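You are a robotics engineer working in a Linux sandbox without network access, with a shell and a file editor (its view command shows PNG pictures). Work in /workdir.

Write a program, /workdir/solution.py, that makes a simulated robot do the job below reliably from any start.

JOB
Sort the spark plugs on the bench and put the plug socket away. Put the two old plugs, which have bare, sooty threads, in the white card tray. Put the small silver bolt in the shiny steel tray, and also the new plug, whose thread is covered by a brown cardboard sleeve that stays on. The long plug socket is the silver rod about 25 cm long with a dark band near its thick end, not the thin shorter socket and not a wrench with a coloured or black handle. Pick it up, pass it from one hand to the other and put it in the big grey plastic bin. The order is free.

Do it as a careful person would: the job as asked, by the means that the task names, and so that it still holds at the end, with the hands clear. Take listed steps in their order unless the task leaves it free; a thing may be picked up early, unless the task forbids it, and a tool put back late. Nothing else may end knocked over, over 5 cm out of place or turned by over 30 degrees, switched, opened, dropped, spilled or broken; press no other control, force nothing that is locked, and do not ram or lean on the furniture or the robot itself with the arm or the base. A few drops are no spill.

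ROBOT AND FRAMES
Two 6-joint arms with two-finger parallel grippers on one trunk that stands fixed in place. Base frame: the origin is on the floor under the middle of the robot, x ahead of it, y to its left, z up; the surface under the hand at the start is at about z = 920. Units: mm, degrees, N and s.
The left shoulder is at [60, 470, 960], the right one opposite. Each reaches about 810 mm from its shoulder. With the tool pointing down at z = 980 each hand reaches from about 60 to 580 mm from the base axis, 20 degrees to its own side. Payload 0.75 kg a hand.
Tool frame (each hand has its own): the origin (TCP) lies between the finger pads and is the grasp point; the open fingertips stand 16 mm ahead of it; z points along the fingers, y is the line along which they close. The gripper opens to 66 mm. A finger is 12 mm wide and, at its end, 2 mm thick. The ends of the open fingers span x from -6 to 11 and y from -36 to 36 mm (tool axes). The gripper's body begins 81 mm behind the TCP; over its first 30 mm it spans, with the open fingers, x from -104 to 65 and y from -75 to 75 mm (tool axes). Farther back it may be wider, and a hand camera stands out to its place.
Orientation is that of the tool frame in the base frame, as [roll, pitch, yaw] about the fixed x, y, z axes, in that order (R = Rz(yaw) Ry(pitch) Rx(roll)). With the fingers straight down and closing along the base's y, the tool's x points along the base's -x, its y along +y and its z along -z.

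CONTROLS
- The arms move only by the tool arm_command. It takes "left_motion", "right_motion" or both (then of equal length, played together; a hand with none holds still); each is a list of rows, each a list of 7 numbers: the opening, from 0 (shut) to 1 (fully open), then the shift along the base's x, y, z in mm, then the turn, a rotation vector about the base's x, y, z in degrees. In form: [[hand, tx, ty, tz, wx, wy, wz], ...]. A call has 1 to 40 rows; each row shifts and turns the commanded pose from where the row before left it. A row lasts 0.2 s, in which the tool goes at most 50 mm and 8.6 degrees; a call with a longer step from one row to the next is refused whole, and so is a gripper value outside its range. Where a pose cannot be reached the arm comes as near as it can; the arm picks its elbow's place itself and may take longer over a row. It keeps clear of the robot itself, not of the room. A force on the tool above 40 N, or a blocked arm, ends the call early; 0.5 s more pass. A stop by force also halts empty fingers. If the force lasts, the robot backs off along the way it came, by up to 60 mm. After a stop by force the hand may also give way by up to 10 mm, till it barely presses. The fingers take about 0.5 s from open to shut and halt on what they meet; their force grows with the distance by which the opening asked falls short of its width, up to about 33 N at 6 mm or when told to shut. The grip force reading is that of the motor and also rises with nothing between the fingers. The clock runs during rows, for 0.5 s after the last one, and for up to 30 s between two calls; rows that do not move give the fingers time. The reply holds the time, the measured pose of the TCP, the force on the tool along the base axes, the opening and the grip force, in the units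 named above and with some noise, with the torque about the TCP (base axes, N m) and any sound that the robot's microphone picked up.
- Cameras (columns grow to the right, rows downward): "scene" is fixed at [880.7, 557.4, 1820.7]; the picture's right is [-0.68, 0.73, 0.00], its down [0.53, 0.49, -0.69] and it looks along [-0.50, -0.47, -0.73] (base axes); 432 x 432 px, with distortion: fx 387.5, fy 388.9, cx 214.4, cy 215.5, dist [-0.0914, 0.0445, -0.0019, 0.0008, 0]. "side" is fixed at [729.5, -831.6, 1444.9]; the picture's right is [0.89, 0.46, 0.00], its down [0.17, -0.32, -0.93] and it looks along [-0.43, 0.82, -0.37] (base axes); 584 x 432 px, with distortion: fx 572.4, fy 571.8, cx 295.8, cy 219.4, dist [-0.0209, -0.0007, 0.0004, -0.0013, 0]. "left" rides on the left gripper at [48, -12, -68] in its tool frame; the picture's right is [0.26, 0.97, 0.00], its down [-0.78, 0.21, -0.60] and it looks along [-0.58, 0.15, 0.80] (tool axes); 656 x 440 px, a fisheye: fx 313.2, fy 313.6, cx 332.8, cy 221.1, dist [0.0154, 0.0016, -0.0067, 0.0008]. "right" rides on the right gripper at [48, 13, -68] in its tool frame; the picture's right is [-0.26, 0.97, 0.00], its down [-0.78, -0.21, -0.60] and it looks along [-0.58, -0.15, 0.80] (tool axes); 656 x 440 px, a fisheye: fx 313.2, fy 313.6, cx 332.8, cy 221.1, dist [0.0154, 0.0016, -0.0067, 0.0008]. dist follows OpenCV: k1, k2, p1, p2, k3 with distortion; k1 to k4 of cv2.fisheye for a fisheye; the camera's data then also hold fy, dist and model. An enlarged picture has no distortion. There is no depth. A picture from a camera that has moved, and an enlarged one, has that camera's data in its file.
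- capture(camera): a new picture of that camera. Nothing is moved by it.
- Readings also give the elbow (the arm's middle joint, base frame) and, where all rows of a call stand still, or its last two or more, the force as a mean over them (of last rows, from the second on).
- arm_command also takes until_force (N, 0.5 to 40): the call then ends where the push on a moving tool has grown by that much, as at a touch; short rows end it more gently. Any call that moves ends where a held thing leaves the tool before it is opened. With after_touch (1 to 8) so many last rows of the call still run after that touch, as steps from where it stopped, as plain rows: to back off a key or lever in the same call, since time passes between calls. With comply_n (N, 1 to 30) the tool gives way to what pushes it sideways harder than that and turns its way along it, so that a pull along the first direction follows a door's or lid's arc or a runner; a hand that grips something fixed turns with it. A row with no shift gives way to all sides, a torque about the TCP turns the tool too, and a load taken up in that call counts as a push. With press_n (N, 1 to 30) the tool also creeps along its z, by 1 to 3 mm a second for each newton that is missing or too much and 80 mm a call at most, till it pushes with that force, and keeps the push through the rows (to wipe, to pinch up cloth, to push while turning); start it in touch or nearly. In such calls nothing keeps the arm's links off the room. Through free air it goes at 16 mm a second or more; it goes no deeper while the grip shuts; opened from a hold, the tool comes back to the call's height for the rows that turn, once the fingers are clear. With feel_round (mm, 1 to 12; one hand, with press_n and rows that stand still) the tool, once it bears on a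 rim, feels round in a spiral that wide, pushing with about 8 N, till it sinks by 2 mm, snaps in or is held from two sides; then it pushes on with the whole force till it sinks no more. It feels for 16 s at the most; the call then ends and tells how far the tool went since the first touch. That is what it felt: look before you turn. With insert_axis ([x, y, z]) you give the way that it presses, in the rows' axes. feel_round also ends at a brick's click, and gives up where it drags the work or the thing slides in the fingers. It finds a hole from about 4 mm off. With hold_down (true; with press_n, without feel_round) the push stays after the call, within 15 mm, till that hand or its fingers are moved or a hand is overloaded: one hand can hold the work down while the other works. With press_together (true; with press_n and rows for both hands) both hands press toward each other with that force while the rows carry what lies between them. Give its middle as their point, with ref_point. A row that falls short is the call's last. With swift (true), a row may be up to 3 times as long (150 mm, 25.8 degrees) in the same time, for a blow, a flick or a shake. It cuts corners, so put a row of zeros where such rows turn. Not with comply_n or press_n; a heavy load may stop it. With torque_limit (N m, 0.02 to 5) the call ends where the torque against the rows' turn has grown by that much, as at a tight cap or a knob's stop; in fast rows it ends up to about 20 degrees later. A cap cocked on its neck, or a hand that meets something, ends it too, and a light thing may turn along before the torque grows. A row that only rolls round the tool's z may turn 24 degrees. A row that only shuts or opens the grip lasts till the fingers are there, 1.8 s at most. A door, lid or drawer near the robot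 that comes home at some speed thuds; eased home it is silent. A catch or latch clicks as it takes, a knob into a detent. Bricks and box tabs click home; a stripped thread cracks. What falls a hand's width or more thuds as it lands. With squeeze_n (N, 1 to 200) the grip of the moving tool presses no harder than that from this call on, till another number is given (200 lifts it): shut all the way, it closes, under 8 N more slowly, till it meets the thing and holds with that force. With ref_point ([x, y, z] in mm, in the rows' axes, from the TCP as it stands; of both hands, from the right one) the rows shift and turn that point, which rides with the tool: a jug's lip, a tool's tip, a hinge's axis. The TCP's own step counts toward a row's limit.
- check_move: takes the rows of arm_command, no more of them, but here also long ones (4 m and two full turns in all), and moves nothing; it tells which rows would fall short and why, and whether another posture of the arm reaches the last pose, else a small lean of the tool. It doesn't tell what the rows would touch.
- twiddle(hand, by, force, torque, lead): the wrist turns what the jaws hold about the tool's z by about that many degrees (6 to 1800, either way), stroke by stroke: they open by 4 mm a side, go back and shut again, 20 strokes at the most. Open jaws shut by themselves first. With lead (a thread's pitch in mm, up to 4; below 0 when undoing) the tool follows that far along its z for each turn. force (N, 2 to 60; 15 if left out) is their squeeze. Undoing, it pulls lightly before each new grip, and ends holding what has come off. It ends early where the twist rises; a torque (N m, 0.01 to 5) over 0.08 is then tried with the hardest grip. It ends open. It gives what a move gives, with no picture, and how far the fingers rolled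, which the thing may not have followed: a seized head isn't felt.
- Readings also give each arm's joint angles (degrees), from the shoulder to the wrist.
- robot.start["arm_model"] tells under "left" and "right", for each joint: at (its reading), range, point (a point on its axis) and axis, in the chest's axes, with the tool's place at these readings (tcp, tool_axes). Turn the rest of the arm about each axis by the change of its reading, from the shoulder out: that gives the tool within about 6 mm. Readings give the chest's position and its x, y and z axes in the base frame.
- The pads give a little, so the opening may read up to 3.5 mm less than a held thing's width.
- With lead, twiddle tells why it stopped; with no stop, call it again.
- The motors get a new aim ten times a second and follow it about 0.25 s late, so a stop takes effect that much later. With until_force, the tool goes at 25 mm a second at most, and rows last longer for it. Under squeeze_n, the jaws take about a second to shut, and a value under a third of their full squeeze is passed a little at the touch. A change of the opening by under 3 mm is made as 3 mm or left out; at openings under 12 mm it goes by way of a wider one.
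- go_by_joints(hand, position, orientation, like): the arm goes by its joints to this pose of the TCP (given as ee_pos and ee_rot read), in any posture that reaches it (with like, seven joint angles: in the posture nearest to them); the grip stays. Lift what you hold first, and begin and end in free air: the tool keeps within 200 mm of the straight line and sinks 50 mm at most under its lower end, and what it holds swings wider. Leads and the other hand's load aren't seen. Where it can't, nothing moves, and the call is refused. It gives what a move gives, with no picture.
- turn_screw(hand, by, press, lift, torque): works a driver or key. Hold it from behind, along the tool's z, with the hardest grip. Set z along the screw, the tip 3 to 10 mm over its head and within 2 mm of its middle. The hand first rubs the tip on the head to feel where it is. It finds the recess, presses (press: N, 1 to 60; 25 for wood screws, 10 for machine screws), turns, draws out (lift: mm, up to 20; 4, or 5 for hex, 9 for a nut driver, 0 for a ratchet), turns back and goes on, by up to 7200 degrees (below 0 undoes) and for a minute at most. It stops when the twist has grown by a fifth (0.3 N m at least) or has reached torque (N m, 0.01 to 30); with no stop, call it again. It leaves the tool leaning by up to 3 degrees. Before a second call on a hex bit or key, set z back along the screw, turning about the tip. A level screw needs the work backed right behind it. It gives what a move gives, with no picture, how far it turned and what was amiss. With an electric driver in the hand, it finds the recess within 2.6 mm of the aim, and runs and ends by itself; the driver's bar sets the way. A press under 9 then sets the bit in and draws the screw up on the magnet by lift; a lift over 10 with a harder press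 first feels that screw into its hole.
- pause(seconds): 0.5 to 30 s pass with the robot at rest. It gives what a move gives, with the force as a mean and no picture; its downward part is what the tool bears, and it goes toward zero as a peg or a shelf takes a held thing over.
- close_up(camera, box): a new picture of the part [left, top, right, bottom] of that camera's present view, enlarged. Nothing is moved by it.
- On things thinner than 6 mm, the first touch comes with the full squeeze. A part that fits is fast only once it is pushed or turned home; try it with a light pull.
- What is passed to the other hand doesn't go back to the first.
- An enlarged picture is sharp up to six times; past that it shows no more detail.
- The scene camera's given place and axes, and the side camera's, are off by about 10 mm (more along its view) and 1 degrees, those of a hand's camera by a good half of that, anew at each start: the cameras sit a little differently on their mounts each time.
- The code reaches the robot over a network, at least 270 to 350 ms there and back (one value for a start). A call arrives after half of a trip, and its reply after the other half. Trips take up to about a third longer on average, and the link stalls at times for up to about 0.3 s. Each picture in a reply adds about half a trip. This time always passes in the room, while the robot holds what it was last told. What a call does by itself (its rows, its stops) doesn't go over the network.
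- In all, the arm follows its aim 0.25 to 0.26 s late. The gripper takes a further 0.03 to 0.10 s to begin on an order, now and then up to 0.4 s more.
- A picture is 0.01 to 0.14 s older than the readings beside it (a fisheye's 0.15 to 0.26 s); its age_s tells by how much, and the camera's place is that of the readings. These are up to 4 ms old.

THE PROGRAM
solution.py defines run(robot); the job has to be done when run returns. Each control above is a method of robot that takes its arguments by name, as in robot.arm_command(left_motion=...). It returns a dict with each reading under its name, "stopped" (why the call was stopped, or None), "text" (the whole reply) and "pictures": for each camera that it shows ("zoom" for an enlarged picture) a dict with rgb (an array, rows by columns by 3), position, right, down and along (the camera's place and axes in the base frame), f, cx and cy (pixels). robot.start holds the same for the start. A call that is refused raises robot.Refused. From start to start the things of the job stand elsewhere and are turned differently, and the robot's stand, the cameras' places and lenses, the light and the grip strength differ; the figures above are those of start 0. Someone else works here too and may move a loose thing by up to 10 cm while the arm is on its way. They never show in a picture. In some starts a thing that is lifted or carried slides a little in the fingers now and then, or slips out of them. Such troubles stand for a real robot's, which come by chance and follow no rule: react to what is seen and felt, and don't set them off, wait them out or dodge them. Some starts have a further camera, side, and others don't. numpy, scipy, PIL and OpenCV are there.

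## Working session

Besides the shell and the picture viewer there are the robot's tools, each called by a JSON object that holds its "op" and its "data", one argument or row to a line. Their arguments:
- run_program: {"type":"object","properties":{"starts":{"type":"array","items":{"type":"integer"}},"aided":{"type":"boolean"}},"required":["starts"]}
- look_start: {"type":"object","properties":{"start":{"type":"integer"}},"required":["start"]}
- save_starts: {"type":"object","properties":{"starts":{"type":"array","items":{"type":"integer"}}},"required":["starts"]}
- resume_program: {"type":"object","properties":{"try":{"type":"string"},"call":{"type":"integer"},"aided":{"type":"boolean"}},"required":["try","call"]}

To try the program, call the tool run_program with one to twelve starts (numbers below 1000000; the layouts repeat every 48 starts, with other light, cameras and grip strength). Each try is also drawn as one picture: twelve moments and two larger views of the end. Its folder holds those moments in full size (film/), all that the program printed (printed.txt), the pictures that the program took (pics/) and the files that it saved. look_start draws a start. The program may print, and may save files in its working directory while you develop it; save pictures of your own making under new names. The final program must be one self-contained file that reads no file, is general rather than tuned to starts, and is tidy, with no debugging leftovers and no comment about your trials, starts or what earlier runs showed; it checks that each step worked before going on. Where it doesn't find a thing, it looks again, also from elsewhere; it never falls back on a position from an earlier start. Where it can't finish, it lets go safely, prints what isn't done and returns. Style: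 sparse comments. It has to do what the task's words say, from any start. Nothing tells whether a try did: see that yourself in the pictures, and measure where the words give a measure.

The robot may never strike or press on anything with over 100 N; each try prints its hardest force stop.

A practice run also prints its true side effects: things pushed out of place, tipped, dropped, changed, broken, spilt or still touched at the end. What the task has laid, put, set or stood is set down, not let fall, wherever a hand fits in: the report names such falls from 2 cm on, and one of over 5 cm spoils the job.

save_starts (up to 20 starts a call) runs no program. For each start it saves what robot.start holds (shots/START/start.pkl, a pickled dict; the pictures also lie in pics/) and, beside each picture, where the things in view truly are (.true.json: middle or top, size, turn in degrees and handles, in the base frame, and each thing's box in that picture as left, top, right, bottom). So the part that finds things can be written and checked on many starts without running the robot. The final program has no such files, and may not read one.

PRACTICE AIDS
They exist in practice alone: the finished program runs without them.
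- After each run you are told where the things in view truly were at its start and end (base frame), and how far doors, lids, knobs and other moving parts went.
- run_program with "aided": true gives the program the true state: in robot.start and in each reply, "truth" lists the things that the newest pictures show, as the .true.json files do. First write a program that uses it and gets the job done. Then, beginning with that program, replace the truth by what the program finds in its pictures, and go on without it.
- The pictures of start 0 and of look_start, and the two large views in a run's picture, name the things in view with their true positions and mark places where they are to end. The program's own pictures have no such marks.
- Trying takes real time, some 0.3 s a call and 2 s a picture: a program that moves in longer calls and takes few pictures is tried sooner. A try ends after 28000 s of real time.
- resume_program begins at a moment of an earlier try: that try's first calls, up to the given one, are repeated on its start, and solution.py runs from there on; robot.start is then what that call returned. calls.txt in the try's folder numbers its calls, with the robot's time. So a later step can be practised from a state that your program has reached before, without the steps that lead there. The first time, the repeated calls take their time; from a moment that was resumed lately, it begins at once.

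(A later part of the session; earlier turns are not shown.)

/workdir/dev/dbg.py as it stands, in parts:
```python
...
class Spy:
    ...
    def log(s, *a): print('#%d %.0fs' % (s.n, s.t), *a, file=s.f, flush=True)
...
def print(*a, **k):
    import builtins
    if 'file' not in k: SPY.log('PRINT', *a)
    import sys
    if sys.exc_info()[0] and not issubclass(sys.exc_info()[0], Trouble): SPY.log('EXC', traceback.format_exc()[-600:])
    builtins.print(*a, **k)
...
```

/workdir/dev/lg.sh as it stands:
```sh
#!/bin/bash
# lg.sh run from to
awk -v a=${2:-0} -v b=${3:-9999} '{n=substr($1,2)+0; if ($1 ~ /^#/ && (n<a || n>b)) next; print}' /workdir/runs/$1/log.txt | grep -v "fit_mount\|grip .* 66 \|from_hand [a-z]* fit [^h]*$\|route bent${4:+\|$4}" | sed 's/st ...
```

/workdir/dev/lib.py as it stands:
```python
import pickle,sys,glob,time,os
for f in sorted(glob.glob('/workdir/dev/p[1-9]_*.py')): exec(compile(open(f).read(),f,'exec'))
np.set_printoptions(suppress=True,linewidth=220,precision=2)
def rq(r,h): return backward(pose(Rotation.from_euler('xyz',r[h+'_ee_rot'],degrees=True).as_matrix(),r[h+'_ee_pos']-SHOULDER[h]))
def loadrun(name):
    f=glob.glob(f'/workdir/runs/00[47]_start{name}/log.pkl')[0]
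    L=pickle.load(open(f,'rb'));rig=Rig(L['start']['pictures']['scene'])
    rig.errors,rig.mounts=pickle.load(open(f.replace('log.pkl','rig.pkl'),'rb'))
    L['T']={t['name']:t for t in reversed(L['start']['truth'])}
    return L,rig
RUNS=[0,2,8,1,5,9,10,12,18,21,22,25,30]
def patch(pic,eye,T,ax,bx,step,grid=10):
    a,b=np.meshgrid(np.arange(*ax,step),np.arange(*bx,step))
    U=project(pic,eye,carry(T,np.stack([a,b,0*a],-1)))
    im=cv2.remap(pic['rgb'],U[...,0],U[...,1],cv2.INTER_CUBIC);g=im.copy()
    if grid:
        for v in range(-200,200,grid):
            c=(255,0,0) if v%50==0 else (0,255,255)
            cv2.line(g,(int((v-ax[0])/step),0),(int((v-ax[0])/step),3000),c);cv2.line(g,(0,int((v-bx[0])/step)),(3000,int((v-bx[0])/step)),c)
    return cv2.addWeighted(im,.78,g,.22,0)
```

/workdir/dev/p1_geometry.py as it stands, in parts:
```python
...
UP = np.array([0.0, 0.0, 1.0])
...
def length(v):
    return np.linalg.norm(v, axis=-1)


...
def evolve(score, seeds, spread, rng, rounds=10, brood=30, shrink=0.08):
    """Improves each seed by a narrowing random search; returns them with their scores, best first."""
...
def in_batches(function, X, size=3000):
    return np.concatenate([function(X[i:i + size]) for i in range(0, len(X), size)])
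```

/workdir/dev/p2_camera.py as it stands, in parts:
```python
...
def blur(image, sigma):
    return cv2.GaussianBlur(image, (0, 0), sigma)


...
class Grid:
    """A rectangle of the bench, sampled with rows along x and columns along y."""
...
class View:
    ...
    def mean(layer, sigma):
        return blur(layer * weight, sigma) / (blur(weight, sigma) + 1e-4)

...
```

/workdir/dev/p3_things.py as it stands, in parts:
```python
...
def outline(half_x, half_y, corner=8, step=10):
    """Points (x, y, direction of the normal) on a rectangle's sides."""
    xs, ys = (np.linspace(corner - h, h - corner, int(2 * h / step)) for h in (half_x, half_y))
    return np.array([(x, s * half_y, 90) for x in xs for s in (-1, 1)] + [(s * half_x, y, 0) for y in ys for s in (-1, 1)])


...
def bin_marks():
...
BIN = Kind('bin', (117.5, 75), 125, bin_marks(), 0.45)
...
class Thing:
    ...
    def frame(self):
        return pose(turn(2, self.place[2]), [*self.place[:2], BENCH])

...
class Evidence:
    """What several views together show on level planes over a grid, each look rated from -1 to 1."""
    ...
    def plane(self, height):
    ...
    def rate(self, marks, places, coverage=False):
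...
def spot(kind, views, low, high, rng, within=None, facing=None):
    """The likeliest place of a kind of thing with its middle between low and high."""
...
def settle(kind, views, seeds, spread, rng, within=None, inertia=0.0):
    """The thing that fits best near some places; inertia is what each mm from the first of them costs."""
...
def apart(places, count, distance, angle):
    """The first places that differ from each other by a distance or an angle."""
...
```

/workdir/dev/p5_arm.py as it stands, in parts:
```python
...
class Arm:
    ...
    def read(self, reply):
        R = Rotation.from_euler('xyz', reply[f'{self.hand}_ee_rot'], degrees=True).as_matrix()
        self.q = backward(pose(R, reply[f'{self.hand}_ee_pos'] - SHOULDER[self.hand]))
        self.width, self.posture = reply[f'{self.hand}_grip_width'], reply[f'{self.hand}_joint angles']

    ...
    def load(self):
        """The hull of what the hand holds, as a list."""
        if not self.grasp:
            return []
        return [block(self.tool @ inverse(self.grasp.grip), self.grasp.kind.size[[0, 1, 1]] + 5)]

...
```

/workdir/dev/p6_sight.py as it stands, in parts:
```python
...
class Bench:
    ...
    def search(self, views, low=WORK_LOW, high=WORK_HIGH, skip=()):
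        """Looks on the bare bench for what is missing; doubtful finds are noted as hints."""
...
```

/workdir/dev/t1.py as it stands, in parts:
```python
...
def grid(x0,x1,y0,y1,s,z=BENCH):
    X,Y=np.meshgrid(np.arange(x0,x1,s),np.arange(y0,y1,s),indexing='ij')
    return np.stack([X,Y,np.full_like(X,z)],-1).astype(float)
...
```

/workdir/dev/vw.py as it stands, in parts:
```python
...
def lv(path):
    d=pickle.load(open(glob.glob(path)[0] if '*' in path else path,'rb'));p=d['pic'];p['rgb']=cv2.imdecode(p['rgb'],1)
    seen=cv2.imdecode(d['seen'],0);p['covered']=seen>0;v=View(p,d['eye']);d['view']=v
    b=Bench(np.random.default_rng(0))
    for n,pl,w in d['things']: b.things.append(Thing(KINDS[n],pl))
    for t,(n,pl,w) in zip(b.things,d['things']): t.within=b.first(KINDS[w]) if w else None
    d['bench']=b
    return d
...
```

View /workdir/runs/031_start66/film.png

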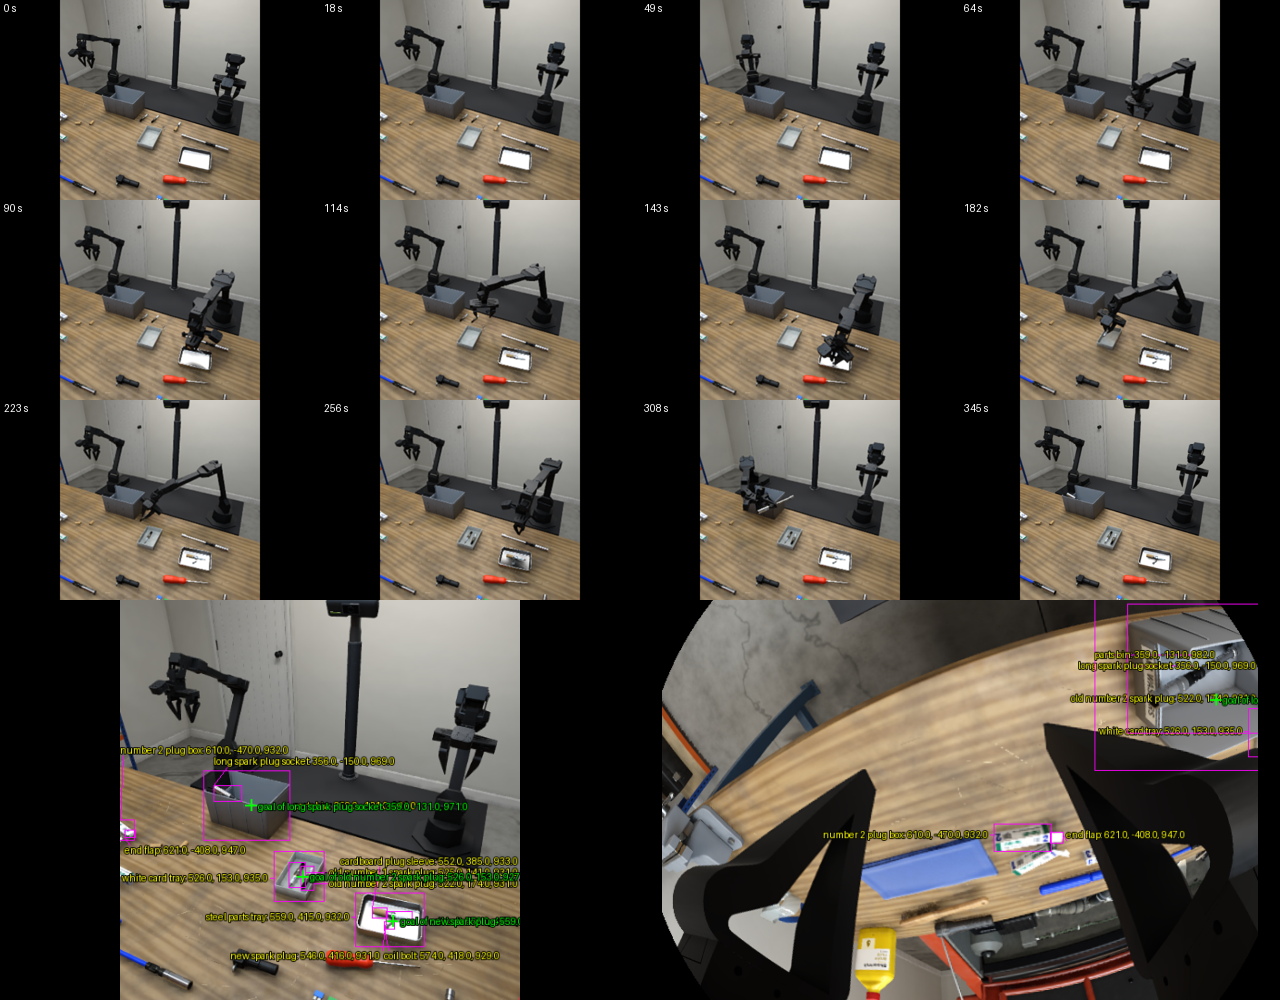

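```bash
cd /workdir/dev; ./lg.sh 031_start71 0 60 'search white' | cut -c1-170 | head -50; echo ...; grep -n 'bin\|Setback' ../runs/031_start71/log.txt | grep -v 'MISSING' | cut -c1-170 | head -50; cat vw.py
```

```text
#0 0s route heights [313 313 310 305 296 285 272] 
#23 31s find_edge 242.0 
#23 31s search bin 0.55[-0 -40] white 0.91[-0 -0] steel 0.95[-2 -0] plug 0.73[-1 -4] new p 0.85[-0 -3] old p 0.88[4 -1] old p 0.88[3 -2] bolt 0.93[-0 -2]
#25 48s look_at [352 -182] 1 
#27 51s look_at [330 -240] 1 
#29 55s look_at [362 -124] 1 
#32 62s look_at [390 300] 1 
#32 62s search_in [] 
#34 68s look_at [560 300] 1 
#34 68s search_in [] 
#36 73s look_at [763 212] 1 
#38 77s look_at [560 100] 1 
#38 77s search_in [] 
#41 83s look_at [390 100] 1 
#41 83s locate bolt[366 185 37] err[1 1] 0.72 shown 0.90 moved 4 
#41 83s search_in [] 
#44 92s look_at [560 -500] 1 
#46 96s look_at [603 -651] 1 
#49 104s look_at [390 500] 1 
#49 104s locate plug socket[378 427 90] err[-1 2] 0.64 shown 1.00 moved 3
#51 110s look_at [560 500] 1 
#54 118s look_at [390 -100] 1 
#54 118s locate old plug[318 104 -5] err[3 3] 0.68 shown 0.77 moved 3 
#54 118s route heights [184 208 239] 
#56 122s look_at [403 -104] 1
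#58 126s look_at [411 -47] 1 
#60 129s look_at [394 -165] 1 
#60 129s face_bin bin[402 -106 82] err[50 36] true yaw -190.0
...
9:#23 31s search bin 0.55[ -0 -40] white 0.91[-0 -0] steel 0.95[-2 -0] plug  0.73[-1 -4] new p 0.85[-0 -3] old p 0.88[ 4 -1] old p 0.88[ 3 -2] bolt 0.93[-0 -2] (13.9s)
52:#54 118s search white 0.91[-2 2] steel 0.95[-4 1] plug  0.73[-1 2] new p 0.85[ 2 -0] old p 0.88[ 2 -0] old p 0.88[3 3] bolt 0.93[1 1] bin 0.61[51 38] 
60:#60 129s face_bin bin[ 402. -106.   82.] err[50. 36.] true yaw -190.0 (4.0s)
119:#142 286s locate bin[ 402. -106.   82.] err[50. 36.] 0.30 shown 0.83 moved 0 (1.0s)
120:#142 286s forget bin[ 402. -106.   82.] err[50. 36.] 
140:#173 324s search white 0.91[3 3] steel 0.95[1 5] plug  0.73[-0 3] bin 0.47[ 12 -41] (1.4s)
147:#179 340s face_bin bin[ 402. -106.   82.] err[50. 36.] true yaw -190.0 (3.2s)
150:#181 343s search white 0.91[3 3] steel 0.95[1 5] plug  0.73[-0 3] bin 0.63[86 31] 
158:#187 354s face_bin bin[ 402. -106.   82.] err[50. 36.] true yaw -190.0 (3.6s)
164:#190 362s face_bin bin[ 402. -106.   82.] err[50. 36.] true yaw -190.0 
169:#192 366s face_bin bin[ 402. -106.   82.] err[50. 36.] true yaw -190.0 
175:#195 372s face_bin bin[ 402. -106.   82.] err[50. 36.] true yaw -190.0 
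181:#198 378s face_bin bin[ 402. -106.   82.] err[50. 36.] true yaw -190.0 
187:#200 382s face_bin bin[ 402. -106.   82.] err[50. 36.] true yaw -190.0 
191:#203 390s face_bin bin[ 402. -106.   82.] err[50. 36.] true yaw -190.0 
195:#205 394s face_bin bin[ 402. -106.   82.] err[50. 36.] true yaw -190.0 
201:#209 403s face_bin bin[ 402. -106.   82.] err[50. 36.] true yaw -190.0 
206:#211 408s face_bin bin[ 402. -106.   82.] err[50. 36.] true yaw -190.0 
211:#214 416s face_bin bin[ 402. -106.   82.] err[50. 36.] true yaw -190.0 
215:#216 420s face_bin bin[ 402. -106.   82.] err[50. 36.] true yaw -190.0 
219:#218 425s face_bin bin[ 402. -106.   82.] err[50. 36.] true yaw -190.0 
223:#220 429s face_bin bin[ 402. -106.   82.] err[50. 36.] true yaw -190.0 
227:#222 433s face_bin bin[ 402. -106.   82.] err[50. 36.] true yaw -190.0 
231:#224 436s face_bin bin[ 402. -106.   82.] err[50. 36.] true yaw -190.0 
235:#226 441s face_bin bin[ 402. -106.   82.] err[50. 36.] true yaw -190.0 
239:#228 446s face_bin bin[ 402. -106.   82.] err[50. 36.] true yaw -190.0 
243:#230 450s face_bin bin[ 402. -106.   82.] err[50. 36.] true yaw -190.0 
247:#233 454s face_bin bin[ 402. -106.   82.] err[50. 36.] true yaw -190.0 
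253:#237 465s face_bin bin[ 402. -106.   82.] err[50. 36.] true yaw -190.0 
259:#240 472s face_bin bin[ 402. -106.   82.] err[50. 36.] true yaw -190.0 
261:#251 478s search white 0.91[1 3] steel 0.95[-2 5] plug  0.73[-0 2] bin 0.48[ -2 -40] (1.4s)
268:#257 493s face_bin bin[ 402. -106.   82.] err[50. 36.] true yaw -190.0 (3.4s)
274:#263 505s face_bin bin[ 402. -106.   82.] err[50. 36.] true yaw -190.0 
279:#265 509s face_bin bin[ 402. -106.   82.] err[50. 36.] true yaw -190.0 
285:#267 514s face_bin bin[ 402. -106.   82.] err[50. 36.] true yaw -190.0 
290:#269 519s face_bin bin[ 402. -106.   82.] err[50. 36.] true yaw -190.0 
296:#271 524s face_bin bin[ 402. -106.   82.] err[50. 36.] true yaw -190.0 
302:#273 529s face_bin bin[ 402. -106.   82.] err[50. 36.] true yaw -190.0 
307:#275 534s face_bin bin[ 402. -106.   82.] err[50. 36.] true yaw -190.0 
311:#278 542s face_bin bin[ 402. -106.   82.] err[50. 36.] true yaw -190.0 
315:#280 546s face_bin bin[ 402. -106.   82.] err[50. 36.] true yaw -190.0 
320:#284 556s face_bin bin[ 402. -106.   82.] err[50. 36.] true yaw -190.0 
323:#287 564s search white 0.91[-2 3] steel 0.95[-3 4] plug  0.73[-2 2] bin 0.63[50 38] 
331:#294 576s face_bin bin[ 402. -105.   82.] err[50. 37.] true yaw -190.0 (3.7s)
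340:#309 603s locate bin[ 357. -142.  171.] err[ 5. -0.] 0.60 shown 0.95 moved 59 
351:#326 655s locate bin[ 357. -142.  171.] err[ 5. -0.] 0.65 shown 0.82 moved 0 (1.0s)
352:#328 660s approach right bin cost 0.3 [ 0. -0.  0. -0.  1.  0. -9.] miss [-0.3 -0.4 -1.4] (2.3s)
358:#336 673s locate bin[ 357. -142.  171.] err[ 5. -0.] 0.57 shown 0.94 moved 0 (1.1s)
361:#338 686s PRINT Done: the plugs and the bolt are in their trays, and the plug socket is in the bin.
exec(open('lib.py').read())
KINDS={k.name:k for k in WANTED}
NAMES={OLD_PLUG:['old number 1 spark plug','old number 2 spark plug'],NEW_PLUG:['new spark plug'],BOLT:['coil bolt'],SOCKET:['long spark plug socket'],WHITE_TRAY:['white card tray'],STEEL_TRAY:['steel parts tray'],BIN:['parts bin']}
YAW={OLD_PLUG:90,NEW_PLUG:87,BOLT:90,SOCKET:90,WHITE_TRAY:0,STEEL_TRAY:0,BIN:-90}
def lv(path):
    d=pickle.load(open(glob.glob(path)[0] if '*' in path else path,'rb'));p=d['pic'];p['rgb']=cv2.imdecode(p['rgb'],1)
    seen=cv2.imdecode(d['seen'],0);p['covered']=seen>0;v=View(p,d['eye']);d['view']=v
    b=Bench(np.random.default_rng(0))
    for n,pl,w in d['things']: b.things.append(Thing(KINDS[n],pl))
    for t,(n,pl,w) in zip(b.things,d['things']): t.within=b.first(KINDS[w]) if w else None
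    d['bench']=b
    return d
def save(name,ims,cols=2):
    h=max(i.shape[0] for i in ims);w=max(i.shape[1] for i in ims)
    ims=[np.pad(i,((0,h-i.shape[0]),(0,w-i.shape[1]),(0,0))) for i in ims]
    while len(ims)%cols: ims.append(ims[0]*0)
    cv2.imwrite(name,np.vstack([np.hstack(ims[i:i+cols]) for i in range(0,len(ims),cols)])[...,::-1])
def marked(d):
    v=d['view'];im=v.picture['rgb'].copy();im[v.seen==0]=im[v.seen==0]//2+np.uint8([0,0,60])
    for t in d['bench'].things:
        cv2.polylines(im,[cv2.convexHull(v.pixels(t.hull()).astype(np.int32))],True,(0,255,0),1)
    return im
if __name__=='__main__' and len(sys.argv)>2:
    save('/tmp/v.png',[marked(lv(f'/workdir/runs/{sys.argv[1]}/v{int(n):03d}_*.pkl')) for n in sys.argv[2:]])
```

View /workdir/runs/031_start71/film.png

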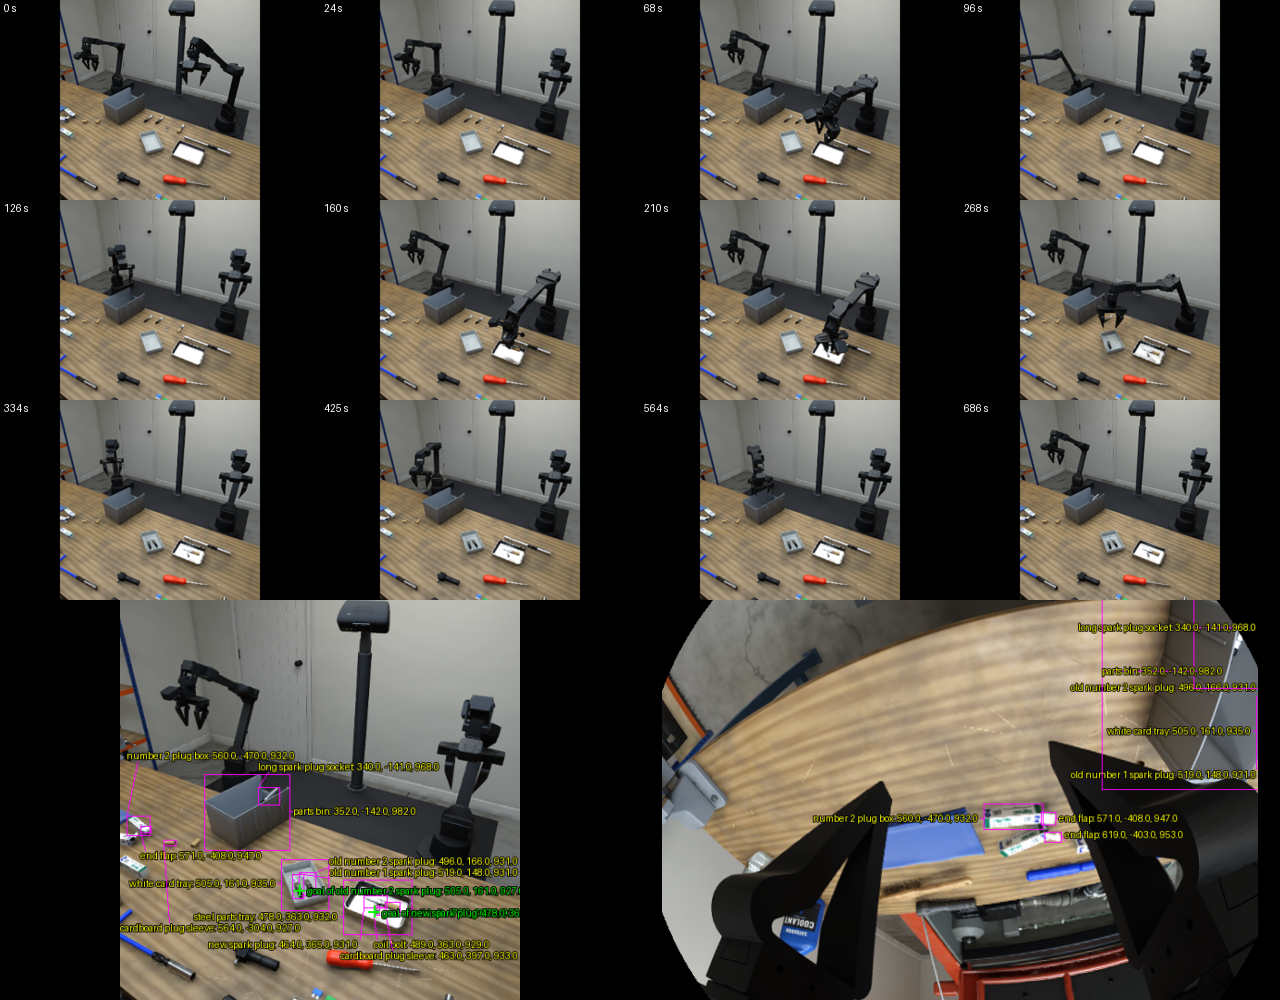

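```bash
cd /workdir/dev; ls ../runs/031_start71/v0[0-6]* | xargs -n1 basename | tr '\n' ' '; cat lib.py; export OMP_NUM_THREADS=1 OPENBLAS_NUM_THREADS=1; python3 vw.py 031_start71 25 27 29 54 56 60; cat bt2.py | head -40
```

```text
v011_over.pkl v014_left.pkl v016_left.pkl v020_right.pkl v022_right.pkl v025_right.pkl v027_right.pkl v029_right.pkl v032_left.pkl v034_left.pkl v036_left.pkl v038_left.pkl v041_left.pkl v044_right.pkl v046_right.pkl v049_left.pkl v051_left.pkl v054_right.pkl v056_right.pkl v058_right.pkl v060_right.pkl v064_left.pkl v065_scene.pkl v067_left.pkl v068_scene.pkl import pickle,sys,glob,time,os
for f in sorted(glob.glob('/workdir/dev/p[1-9]_*.py')): exec(compile(open(f).read(),f,'exec'))
np.set_printoptions(suppress=True,linewidth=220,precision=2)
def rq(r,h): return backward(pose(Rotation.from_euler('xyz',r[h+'_ee_rot'],degrees=True).as_matrix(),r[h+'_ee_pos']-SHOULDER[h]))
def loadrun(name):
    f=glob.glob(f'/workdir/runs/00[47]_start{name}/log.pkl')[0]
    L=pickle.load(open(f,'rb'));rig=Rig(L['start']['pictures']['scene'])
    rig.errors,rig.mounts=pickle.load(open(f.replace('log.pkl','rig.pkl'),'rb'))
    L['T']={t['name']:t for t in reversed(L['start']['truth'])}
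    return L,rig
RUNS=[0,2,8,1,5,9,10,12,18,21,22,25,30]
def patch(pic,eye,T,ax,bx,step,grid=10):
    a,b=np.meshgrid(np.arange(*ax,step),np.arange(*bx,step))
    U=project(pic,eye,carry(T,np.stack([a,b,0*a],-1)))
    im=cv2.remap(pic['rgb'],U[...,0],U[...,1],cv2.INTER_CUBIC);g=im.copy()
    if grid:
        for v in range(-200,200,grid):
            c=(255,0,0) if v%50==0 else (0,255,255)
            cv2.line(g,(int((v-ax[0])/step),0),(int((v-ax[0])/step),3000),c);cv2.line(g,(0,int((v-bx[0])/step)),(3000,int((v-bx[0])/step)),c)
    return cv2.addWeighted(im,.78,g,.22,0)
exec(open('vw.py').read().split("if __name__")[0])
C=pickle.load(open('/tmp/boltcases.pkl','rb'))
z=[5];r0=length(STEEL_TRAY.size)
V={'old':BOLT.inside.marks,
 'a':[('busy',z,np.r_[strip(-12,12,(-2,2),3),flanks(-12,-6,5,3)],2),('busy',z,outline(22,13,3,3),-1.5),('edge',z,flanks(-3,12,3.2,2),1)],
 'b':[('busy',z,np.r_[strip(-12,12,(-2,2),3),flanks(-12,-6,5,3)],2),('busy',z,np.r_[flanks(1,16,9.5,3),flanks(-14,-4,13,3)],-1),('busy',z,np.r_[strip(-22,22,(-4,0,4),44)],-1),('edge',z,flanks(-3,12,3.2,2),1),('busy',z,flanks(-12,-7,6,2),0.5)],
}
if len(sys.argv)>1: V={k:V[k] for k in sys.argv[1:]}
R={k:[] for k in V}
for f,ins in C[::1]:
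    d=lv(f);b=d['bench'];tray=b.first(STEEL_TRAY);b.things=[t for t in b.things if t.kind is not BOLT]
    views=b.blind([d['view']],BOLT,None,tray);m=tray.place[:2];r=length(tray.kind.size)
    c=np.array(d['T']['coil bolt']['centre']);vis=ins and views[0].seen[tuple(np.clip(d['view'].pixels(c)[::-1].astype(int),0,[439,655]))]>0
    for k,marks in V.items():
        BOLT.inside.marks=marks;t=spot(BOLT,views,m-r,m+r,np.random.default_rng(0),tray)
        R[k].append((ins,vis,t.score,length(t.place[:2]-c[:2]),t.shown,f))
for k,r in R.items():
    hit=sorted(x[2] for x in r if x[0] and x[3]<12);wrong=sorted(x[2] for x in r if not(x[0] and x[3]<12))
    print(k,'visible',sum(x[1] for x in r),'hits',len(hit),np.percentile(hit,[0,5,10,25,50,90]).round(2),'wrong top',np.round(wrong[-12:],2))
pickle.dump(R,open('/tmp/boltres.pkl','wb'))
ims=[]
for x in sorted([x for x in R[k] if not(x[0] and x[3]<12)],key=lambda x:-x[2])[:15]:
    d=lv(x[5]);b=d['bench'];tray=b.first(STEEL_TRAY);b.things=[t for t in b.things if t.kind is not BOLT]
    views=b.blind([d['view']],BOLT,None,tray);m=tray.place[:2];t=spot(BOLT,views,m-r0,m+r0,np.random.default_rng(0),tray)
    p=dict(d['view'].picture);p['rgb']=p['rgb'].copy();p['rgb'][views[0].seen==0]=p['rgb'][views[0].seen==0]//2+np.uint8([0,0,60])
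    im=patch(p,d['view'].eye,shifted(tray.frame,6*UP),(-80,80),(-60,60),0.55,0).copy()
    P=(carry(inverse(tray.frame),carry(t.frame,[[-14,0,0],[14,0,0]]))[:,:2]+[80,60])/.55
    cv2.line(im,*[tuple(map(int,u)) for u in P],(255,0,0),2);cv2.putText(im,'%.2f %d %s'%(x[2],x[0],x[5][14:31]),(2,12),0,.4,(0,255,0));ims.append(im)
save('/tmp/v.png',ims,5)
```

View /tmp/v.png

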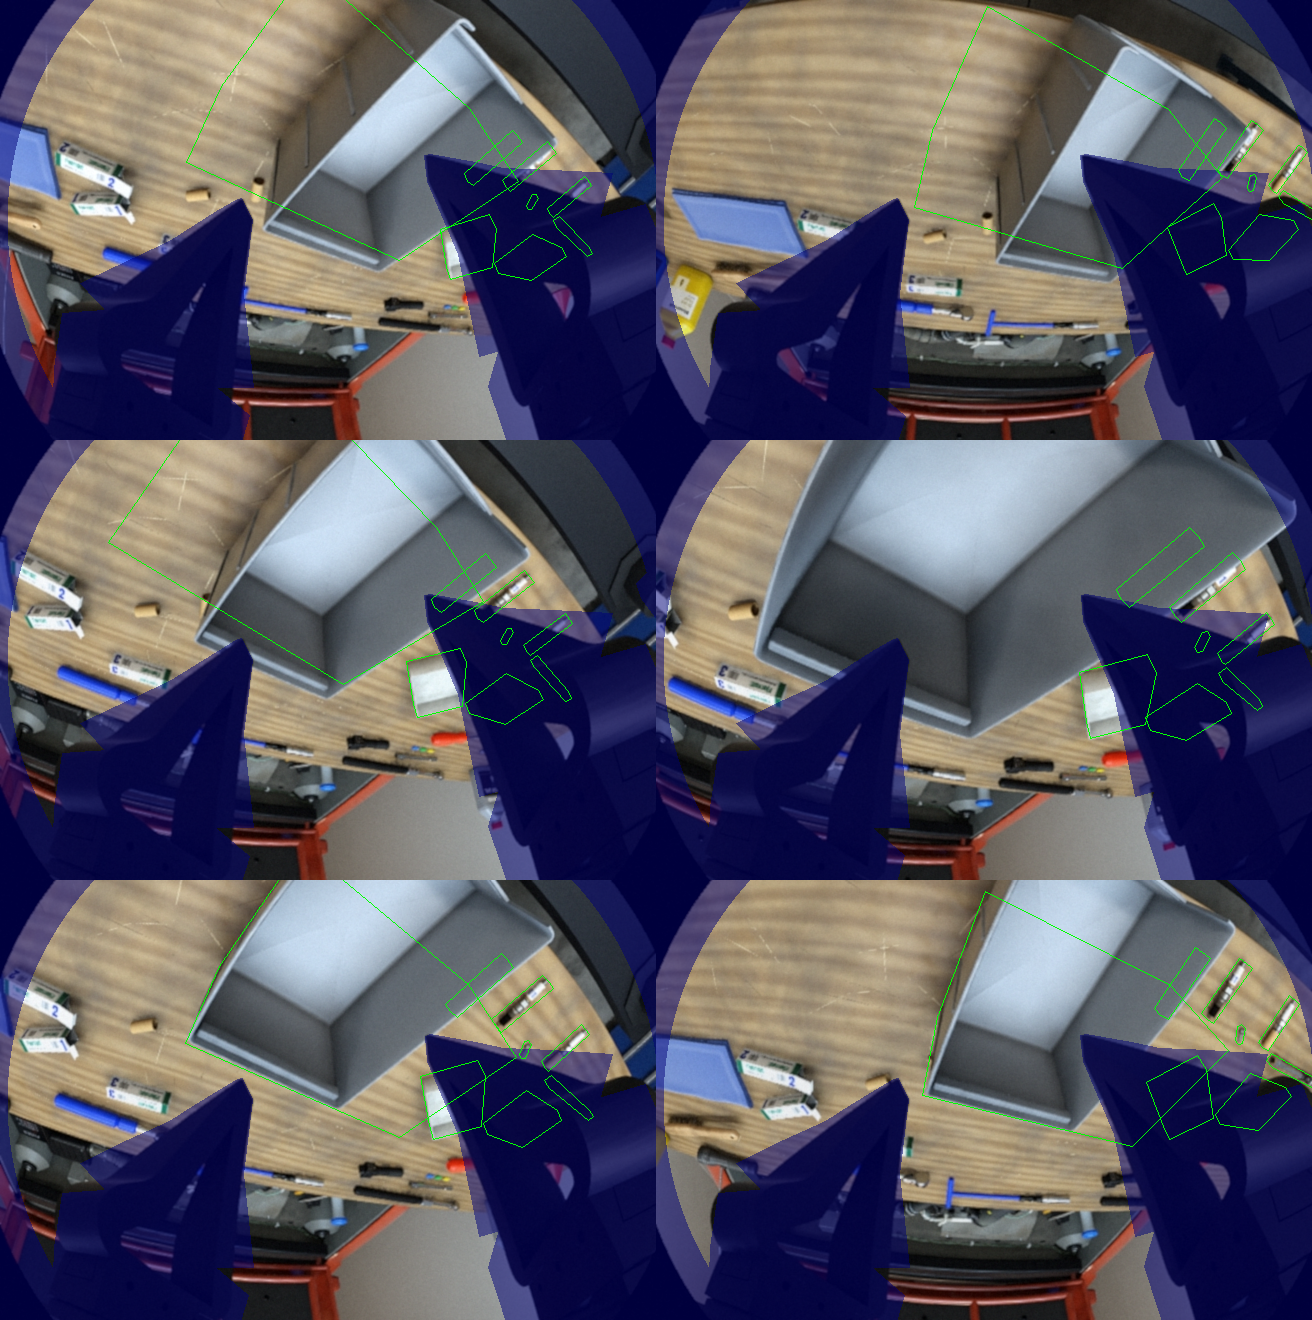

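```bash
cd /workdir/dev; export OMP_NUM_THREADS=1 OPENBLAS_NUM_THREADS=1; cat > b1.py <<'E'
exec(open('vw.py').read().split("if __name__")[0])
R='/workdir/runs/031_start71/'
rng=np.random.default_rng(0)
for n in (11,25,27,29,54,56,58,60):
    d=lv(R+'v%03d_*.pkl'%n);t=d['T']['parts bin'];pl=np.r_[t['centre'][:2],t['yaw']-90]
    v=d['view']
    a=settle(BIN,[v],[pl],3,rng)
    b=spot(BIN,[v],np.array([295.,-720]) if n==11 else pl[:2]-130,np.array([790.,720]) if n==11 else pl[:2]+130,rng)
    print(n,'true',pl,'settle',a.place.round(),'%.2f %.2f'%(a.score,a.shown),'spot',b.place.round(),'%.2f %.2f'%(b.score,b.shown))
    if n==11:
        c=Evidence([v],Grid((150,-400),(600,200),3.5),BIN);p=c.plane(125)
        xy=pl[None,None,:2]
        print(c.grid.read(p['wood'],xy),c.grid.read(blur(np.maximum(p['wood'],0),60/3.5),xy))
E
python3 b1.py
```

```text
11 true [ 352. -142. -190.] settle [ 341. -140. -191.] 0.55 0.61 spot [ 326. -180.  258.] 0.54 0.66
[[-0.27]] [[0.04]]
25 true [ 352. -142. -190.] settle [ 352. -144. -189.] 0.60 0.89 spot [ 400. -109.   81.] 0.61 0.68
27 true [ 352. -142. -190.] settle [ 352. -144. -190.] 0.57 0.83 spot [316. -94.  80.] 0.59 0.65
29 true [ 352. -142. -190.] settle [ 353. -143. -189.] 0.68 0.78 spot [ 353. -143.  171.] 0.68 0.78
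54 true [ 352. -142. -190.] settle [ 353. -140. -189.] 0.63 0.47 spot [ 402. -104.   82.] 0.62 0.65
56 true [ 352. -142. -190.] settle [ 354. -140. -189.] 0.80 0.66 spot [ 354. -140.  171.] 0.80 0.66
58 true [ 352. -142. -190.] settle [ 354. -141. -188.] 0.74 0.57 spot [ 354. -141.  171.] 0.74 0.57
60 true [ 352. -142. -190.] settle [ 354. -141. -189.] 0.75 0.67 spot [ 354. -141.  171.] 0.75 0.67
```

```bash
cd /workdir/dev; export OMP_NUM_THREADS=1 OPENBLAS_NUM_THREADS=1; cat > b2.py <<'E'
exec(open('vw.py').read().split("if __name__")[0])
import re
C=[]
for r in sorted(glob.glob('/workdir/runs/0*')):
    fs=sorted(glob.glob(r+'/v*.pkl'))
    if not fs or not os.path.exists(r+'/log.txt'): continue
    over=[f for f in fs if 'over' in f];sc=[f for f in fs if 'scene' in f]
    if not over or not sc or int(over[0][-12:-9])>12: continue
    L=open(r+'/log.txt').read()
    m=re.search(r'#(\d+) \d+s face_bin',L)
    if not m: continue
    n=int(m.group(1));looks=[int(x) for x in re.findall(r'#(\d+) \d+s look_at',L) if int(x)<=n][:3]
    hs=[f for f in fs if int(os.path.basename(f)[1:4]) in looks]
    d=pickle.load(open(over[0],'rb'))
    if 'parts bin' not in d['T']: continue
    t=d['T']['parts bin'];s=int(r.split('start')[1])
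    C.append(dict(run=os.path.basename(r),s=s,over=over[0],eye=pickle.load(open(sc[0],'rb'))['eye'],hs=hs,true=np.r_[t['centre'][:2],t['yaw']-90]))
seen={}
for c in C: seen[c['s']]=c
C=list(seen.values());print(len(C),sorted({c['s']%48 for c in C}))
for c in C: print(c['run'],c['true'],len(c['hs']),end=' | ')
pickle.dump(C,open('/tmp/bincases.pkl','wb'))
E
python3 b2.py; ls ../shots | tr '\n' ' '
```

```text
27 [1, 2, 4, 5, 6, 7, 8, 9, 11, 12, 14, 15, 16, 18, 19, 20, 21, 22, 23, 24, 26, 27, 30, 37, 39]
019_start1 [ 389. -165. -247.] 1 | 018_start12 [ 503. -348. -110.] 1 | 015_start18 [ 359. -131.  -88.] 1 | 020_start2 [ 550. -220. -180.] 1 | 020_start22 [ 506. -258.   85.] 1 | 020_start26 [ 506. -223.   -3.] 1 | 020_start39 [ 522. -282.    3.] 1 | 022_start30 [ 385. -598.  -71.] 1 | 022_start37 [ 423. -207.    2.] 1 | 022_start5 [ 346. -138.  -34.] 1 | 026_start57 [ 405. -138.  -20.] 1 | 026_start69 [ 400. -234. -177.] 1 | 027_start52 [ 365. -120.   71.] 1 | 027_start54 [ 399. -139.   88.] 1 | 027_start55 [ 417. -221.   81.] 1 | 027_start56 [ 432. -319.   54.] 3 | 027_start59 [ 405. -150.   61.] 1 | 030_start62 [ 398. -130.   64.] 1 | 030_start63 [ 384. -215.  -56.] 1 | 030_start64 [ 346. -191.  -24.] 1 | 030_start67 [ 410. -341.   15.] 1 | 031_start60 [ 503. -348. -110.] 1 | 031_start66 [ 359. -131.  -88.] 3 | 031_start68 [ 435. -188. -184.] 1 | 031_start71 [ 352. -142. -190.] 3 | 031_start72 [ 520. -197.    3.] 1 | 031_start75 [ 399. -278. -134.] 1 | 0 1 10 11 12 13 14 15 16 17 18 19 2 20 21 22 23 24 25 26 27 28 29 3 30 31 32 33 34 35 36 37 38 39 4 5 6 7 8 9 
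```

```bash
cd /workdir/dev; export OMP_NUM_THREADS=1 OPENBLAS_NUM_THREADS=1; cat > b3.py <<'E'
exec(open('vw.py').read().split("if __name__")[0])
C=pickle.load(open('/tmp/bincases.pkl','rb'))
rim=outline(116,73.5);front=rim[:,0]==116;notch=rim[front&(abs(rim[:,1])<55)]
base=bin_marks()
foot=outline(115,72.5)
V={'old':base,
   'foot':base+[('edge',[2],foot,1.5)],
   'footw':[m if m[0]!='wood' else ('wood',[0,125],m[2],0.7) for m in base]+[('edge',[2],foot,2)],
}
if len(sys.argv)>1: V={k:V[k] for k in sys.argv[1:]}
def cands(views,mid,rng,R=130):
    kind=BIN;marks,reach=kind.marks,length(kind.size);step=3.5;low,high=mid-R,mid+R
    coarse=Evidence(views,Grid(low-reach-15,high+reach+15,step),kind)
    xy=Grid(low,high,2*step).xy.reshape(-1,2)
    angles=np.arange(-90,270,3.4*step/np.radians(reach))
    seeds=np.array(np.broadcast_arrays(xy[:,None,0],xy[:,None,1],angles)).reshape(3,-1).T
    for thinning,kept in ((5,6000),(1,600)):
        sparse=[(l,z,p[::thinning],w) for l,z,p,w in marks]
        seeds=seeds[np.argsort(-in_batches(lambda X:coarse.rate(sparse,X),seeds))[:kept]]
    spread=np.array([1.5*step,1.5*step,1.5*step/np.radians(reach)])
    seeds=evolve(lambda X:coarse.rate(marks,X),apart(seeds,24,10,20),spread,rng)[0]
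    return [settle(kind,views,[s],step,rng) for s in apart(seeds,6,25,30)]
for k,marks in V.items():
    BIN.marks=marks;rows=[]
    for c in C:
        rng=np.random.default_rng(0);o=lv(c['over'])['view'];o.eye=c['eye'];hs=[lv(f)['view'] for f in c['hs']];row=[]
        for views in ([o],[o]+hs[:1]):
            t=settle(BIN,views,[c['true']],3,rng);f=settle(BIN,views,c['true']+180*UP+np.outer([-20,0,20],t.frame[:3,0]),3,rng)
            ws=[x.score for x in cands(views,c['true'][:2],rng) if length(x.place[:2]-c['true'][:2])>30 or abs((x.place[2]-c['true'][2]+90)%180-90)>15]
            row+=[t.score,t.score-max(ws,default=0),t.score-f.score,length(t.place[:2]-c['true'][:2])]
        rows.append(row)
    rows=np.array(rows);print(k,'(score, margin to wrong, to flip, err) overview | +hand')
    for p in (0,5,15,50,100): print('  p%d'%p,np.percentile(rows,p,axis=0))
    for i in np.argsort(rows[:,1])[:3]: print('  ',C[i]['run'],rows[i],flush=True)
E
(python3 b3.py old > /tmp/o1.txt &  python3 b3.py foot > /tmp/o2.txt; wait); cat /tmp/o1.txt /tmp/o2.txt
```

```text
old (score, margin to wrong, to flip, err) overview | +hand
  p0 [0.52 0.01 0.07 0.88 0.5  0.04 0.05 0.17]
  p5 [0.54 0.05 0.08 1.51 0.52 0.06 0.09 0.93]
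  p15 [0.58 0.07 0.09 2.27 0.57 0.09 0.12 1.33]
  p50 [0.63 0.14 0.13 3.84 0.62 0.17 0.15 3.38]
  p100 [ 0.81  0.69  0.25 10.28  0.78  0.26  0.21 10.01]
   027_start59 [0.81 0.01 0.22 3.2  0.74 0.15 0.17 2.85]
   030_start67 [0.61 0.04 0.13 5.37 0.61 0.09 0.11 4.52]
   027_start56 [0.55 0.06 0.12 9.82 0.55 0.05 0.13 9.68]
foot (score, margin to wrong, to flip, err) overview | +hand
  p0 [0.49 0.07 0.06 1.01 0.48 0.08 0.05 1.01]
  p5 [0.51 0.08 0.08 1.2  0.51 0.09 0.08 1.05]
  p15 [0.54 0.09 0.09 2.24 0.54 0.12 0.11 1.34]
  p50 [0.59 0.15 0.13 4.07 0.59 0.18 0.14 3.26]
  p100 [ 0.76  0.27  0.2  10.83  0.76  0.28  0.19 10.77]
   027_start59 [0.76 0.07 0.19 2.81 0.68 0.17 0.15 2.82]
   022_start37 [0.54 0.08 0.07 3.78 0.54 0.08 0.08 2.91]
   031_start66 [0.56 0.08 0.13 3.6  0.55 0.18 0.15 3.08]
```

```bash
cd /workdir/dev; export OMP_NUM_THREADS=1 OPENBLAS_NUM_THREADS=1; cat > b4.py <<'E'
exec(open('vw.py').read().split("if __name__")[0])
C=pickle.load(open('/tmp/bincases.pkl','rb'))
rng=np.random.default_rng(0);A={0:[],1:[]}
ins=np.arange(-3,13,1.5)
for c in C:
    o=lv(c['over'])['view'];o.eye=c['eye'];h=lv(c['hs'][0])['view']
    for k,v in enumerate((o,h)):
        t=settle(BIN,[v],[c['true']],2,rng);pl=t.place if k==0 else c['true']
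        e=Evidence([v],Grid(pl[:2]-170,pl[:2]+170,1.2),BIN);row=[]
        for z in (0,3):
          for i in ins:
            P=outline(117.5-i,75-i);row.append([e.rate([('edge',[z],P[P[:,2]==a],1)],pl[None])[0] for a in (0,90)])
        A[k].append(row)
for k in A:
    M=np.mean(A[k],0).reshape(2,len(ins),2);print(k,ins)
    for z in (0,1): print(' z',z*3,'ends',M[z,:,0],'\n     sides',M[z,:,1])
E
python3 b4.py
```

```text
0 [-3.  -1.5  0.   1.5  3.   4.5  6.   7.5  9.  10.5 12. ]
 z 0 ends [0.16 0.22 0.29 0.35 0.37 0.36 0.34 0.3  0.25 0.19 0.14] 
     sides [0.18 0.24 0.32 0.37 0.39 0.39 0.37 0.32 0.25 0.18 0.12]
 z 3 ends [0.17 0.22 0.27 0.31 0.38 0.42 0.39 0.31 0.22 0.15 0.11] 
     sides [0.18 0.25 0.3  0.34 0.38 0.41 0.4  0.34 0.25 0.17 0.11]
1 [-3.  -1.5  0.   1.5  3.   4.5  6.   7.5  9.  10.5 12. ]
 z 0 ends [0.11 0.15 0.21 0.26 0.31 0.33 0.28 0.22 0.17 0.13 0.1 ] 
     sides [0.17 0.23 0.28 0.33 0.38 0.41 0.41 0.36 0.28 0.19 0.13]
 z 3 ends [0.08 0.1  0.13 0.2  0.28 0.33 0.33 0.29 0.24 0.19 0.14] 
     sides [0.16 0.21 0.25 0.29 0.34 0.39 0.42 0.4  0.33 0.25 0.17]
```

```bash
cd /workdir/dev; export OMP_NUM_THREADS=1 OPENBLAS_NUM_THREADS=1; python3 - <<'E'
s=open('b3.py').read()
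a=s.index("foot=outline");b=s.index("if len(sys.argv)")
s=s[:a]+"""foot=outline(113,70.5)
V={'f15':base+[('edge',[2],foot,1.5)],
   'f25':base+[('edge',[2],foot,2.5)],
}
"""+s[b:]
open('b3.py','w').write(s)
E
(python3 b3.py f15 > /tmp/o1.txt &  python3 b3.py f25 > /tmp/o2.txt; wait); cat /tmp/o1.txt /tmp/o2.txt
```

```text
f15 (score, margin to wrong, to flip, err) overview | +hand
  p0 [0.5  0.06 0.07 0.47 0.48 0.07 0.05 0.82]
  p5 [0.52 0.07 0.08 1.13 0.52 0.1  0.09 0.84]
  p15 [0.54 0.09 0.09 2.36 0.54 0.15 0.12 1.53]
  p50 [0.6  0.16 0.13 3.86 0.6  0.18 0.15 3.33]
  p100 [ 0.77  0.29  0.21 11.57  0.76  0.29  0.2  10.23]
   027_start59 [0.76 0.06 0.19 3.17 0.69 0.16 0.15 2.73]
   031_start66 [0.55 0.07 0.12 3.85 0.54 0.17 0.15 3.17]
   030_start62 [0.63 0.08 0.08 3.08 0.64 0.15 0.16 3.33]
f25 (score, margin to wrong, to flip, err) overview | +hand
  p0 [0.48 0.07 0.06 0.95 0.46 0.07 0.05 0.81]
  p5 [0.51 0.07 0.07 1.27 0.52 0.11 0.08 0.89]
  p15 [0.53 0.11 0.09 2.2  0.53 0.16 0.11 1.59]
  p50 [0.59 0.15 0.12 3.91 0.58 0.19 0.13 3.29]
  p100 [ 0.76  0.27  0.21 11.78  0.75  0.34  0.18 10.47]
   031_start66 [0.53 0.07 0.12 3.75 0.53 0.18 0.15 3.11]
   022_start37 [0.51 0.07 0.06 4.52 0.55 0.09 0.08 2.86]
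   030_start62 [0.61 0.08 0.07 2.83 0.62 0.15 0.16 3.29]
```

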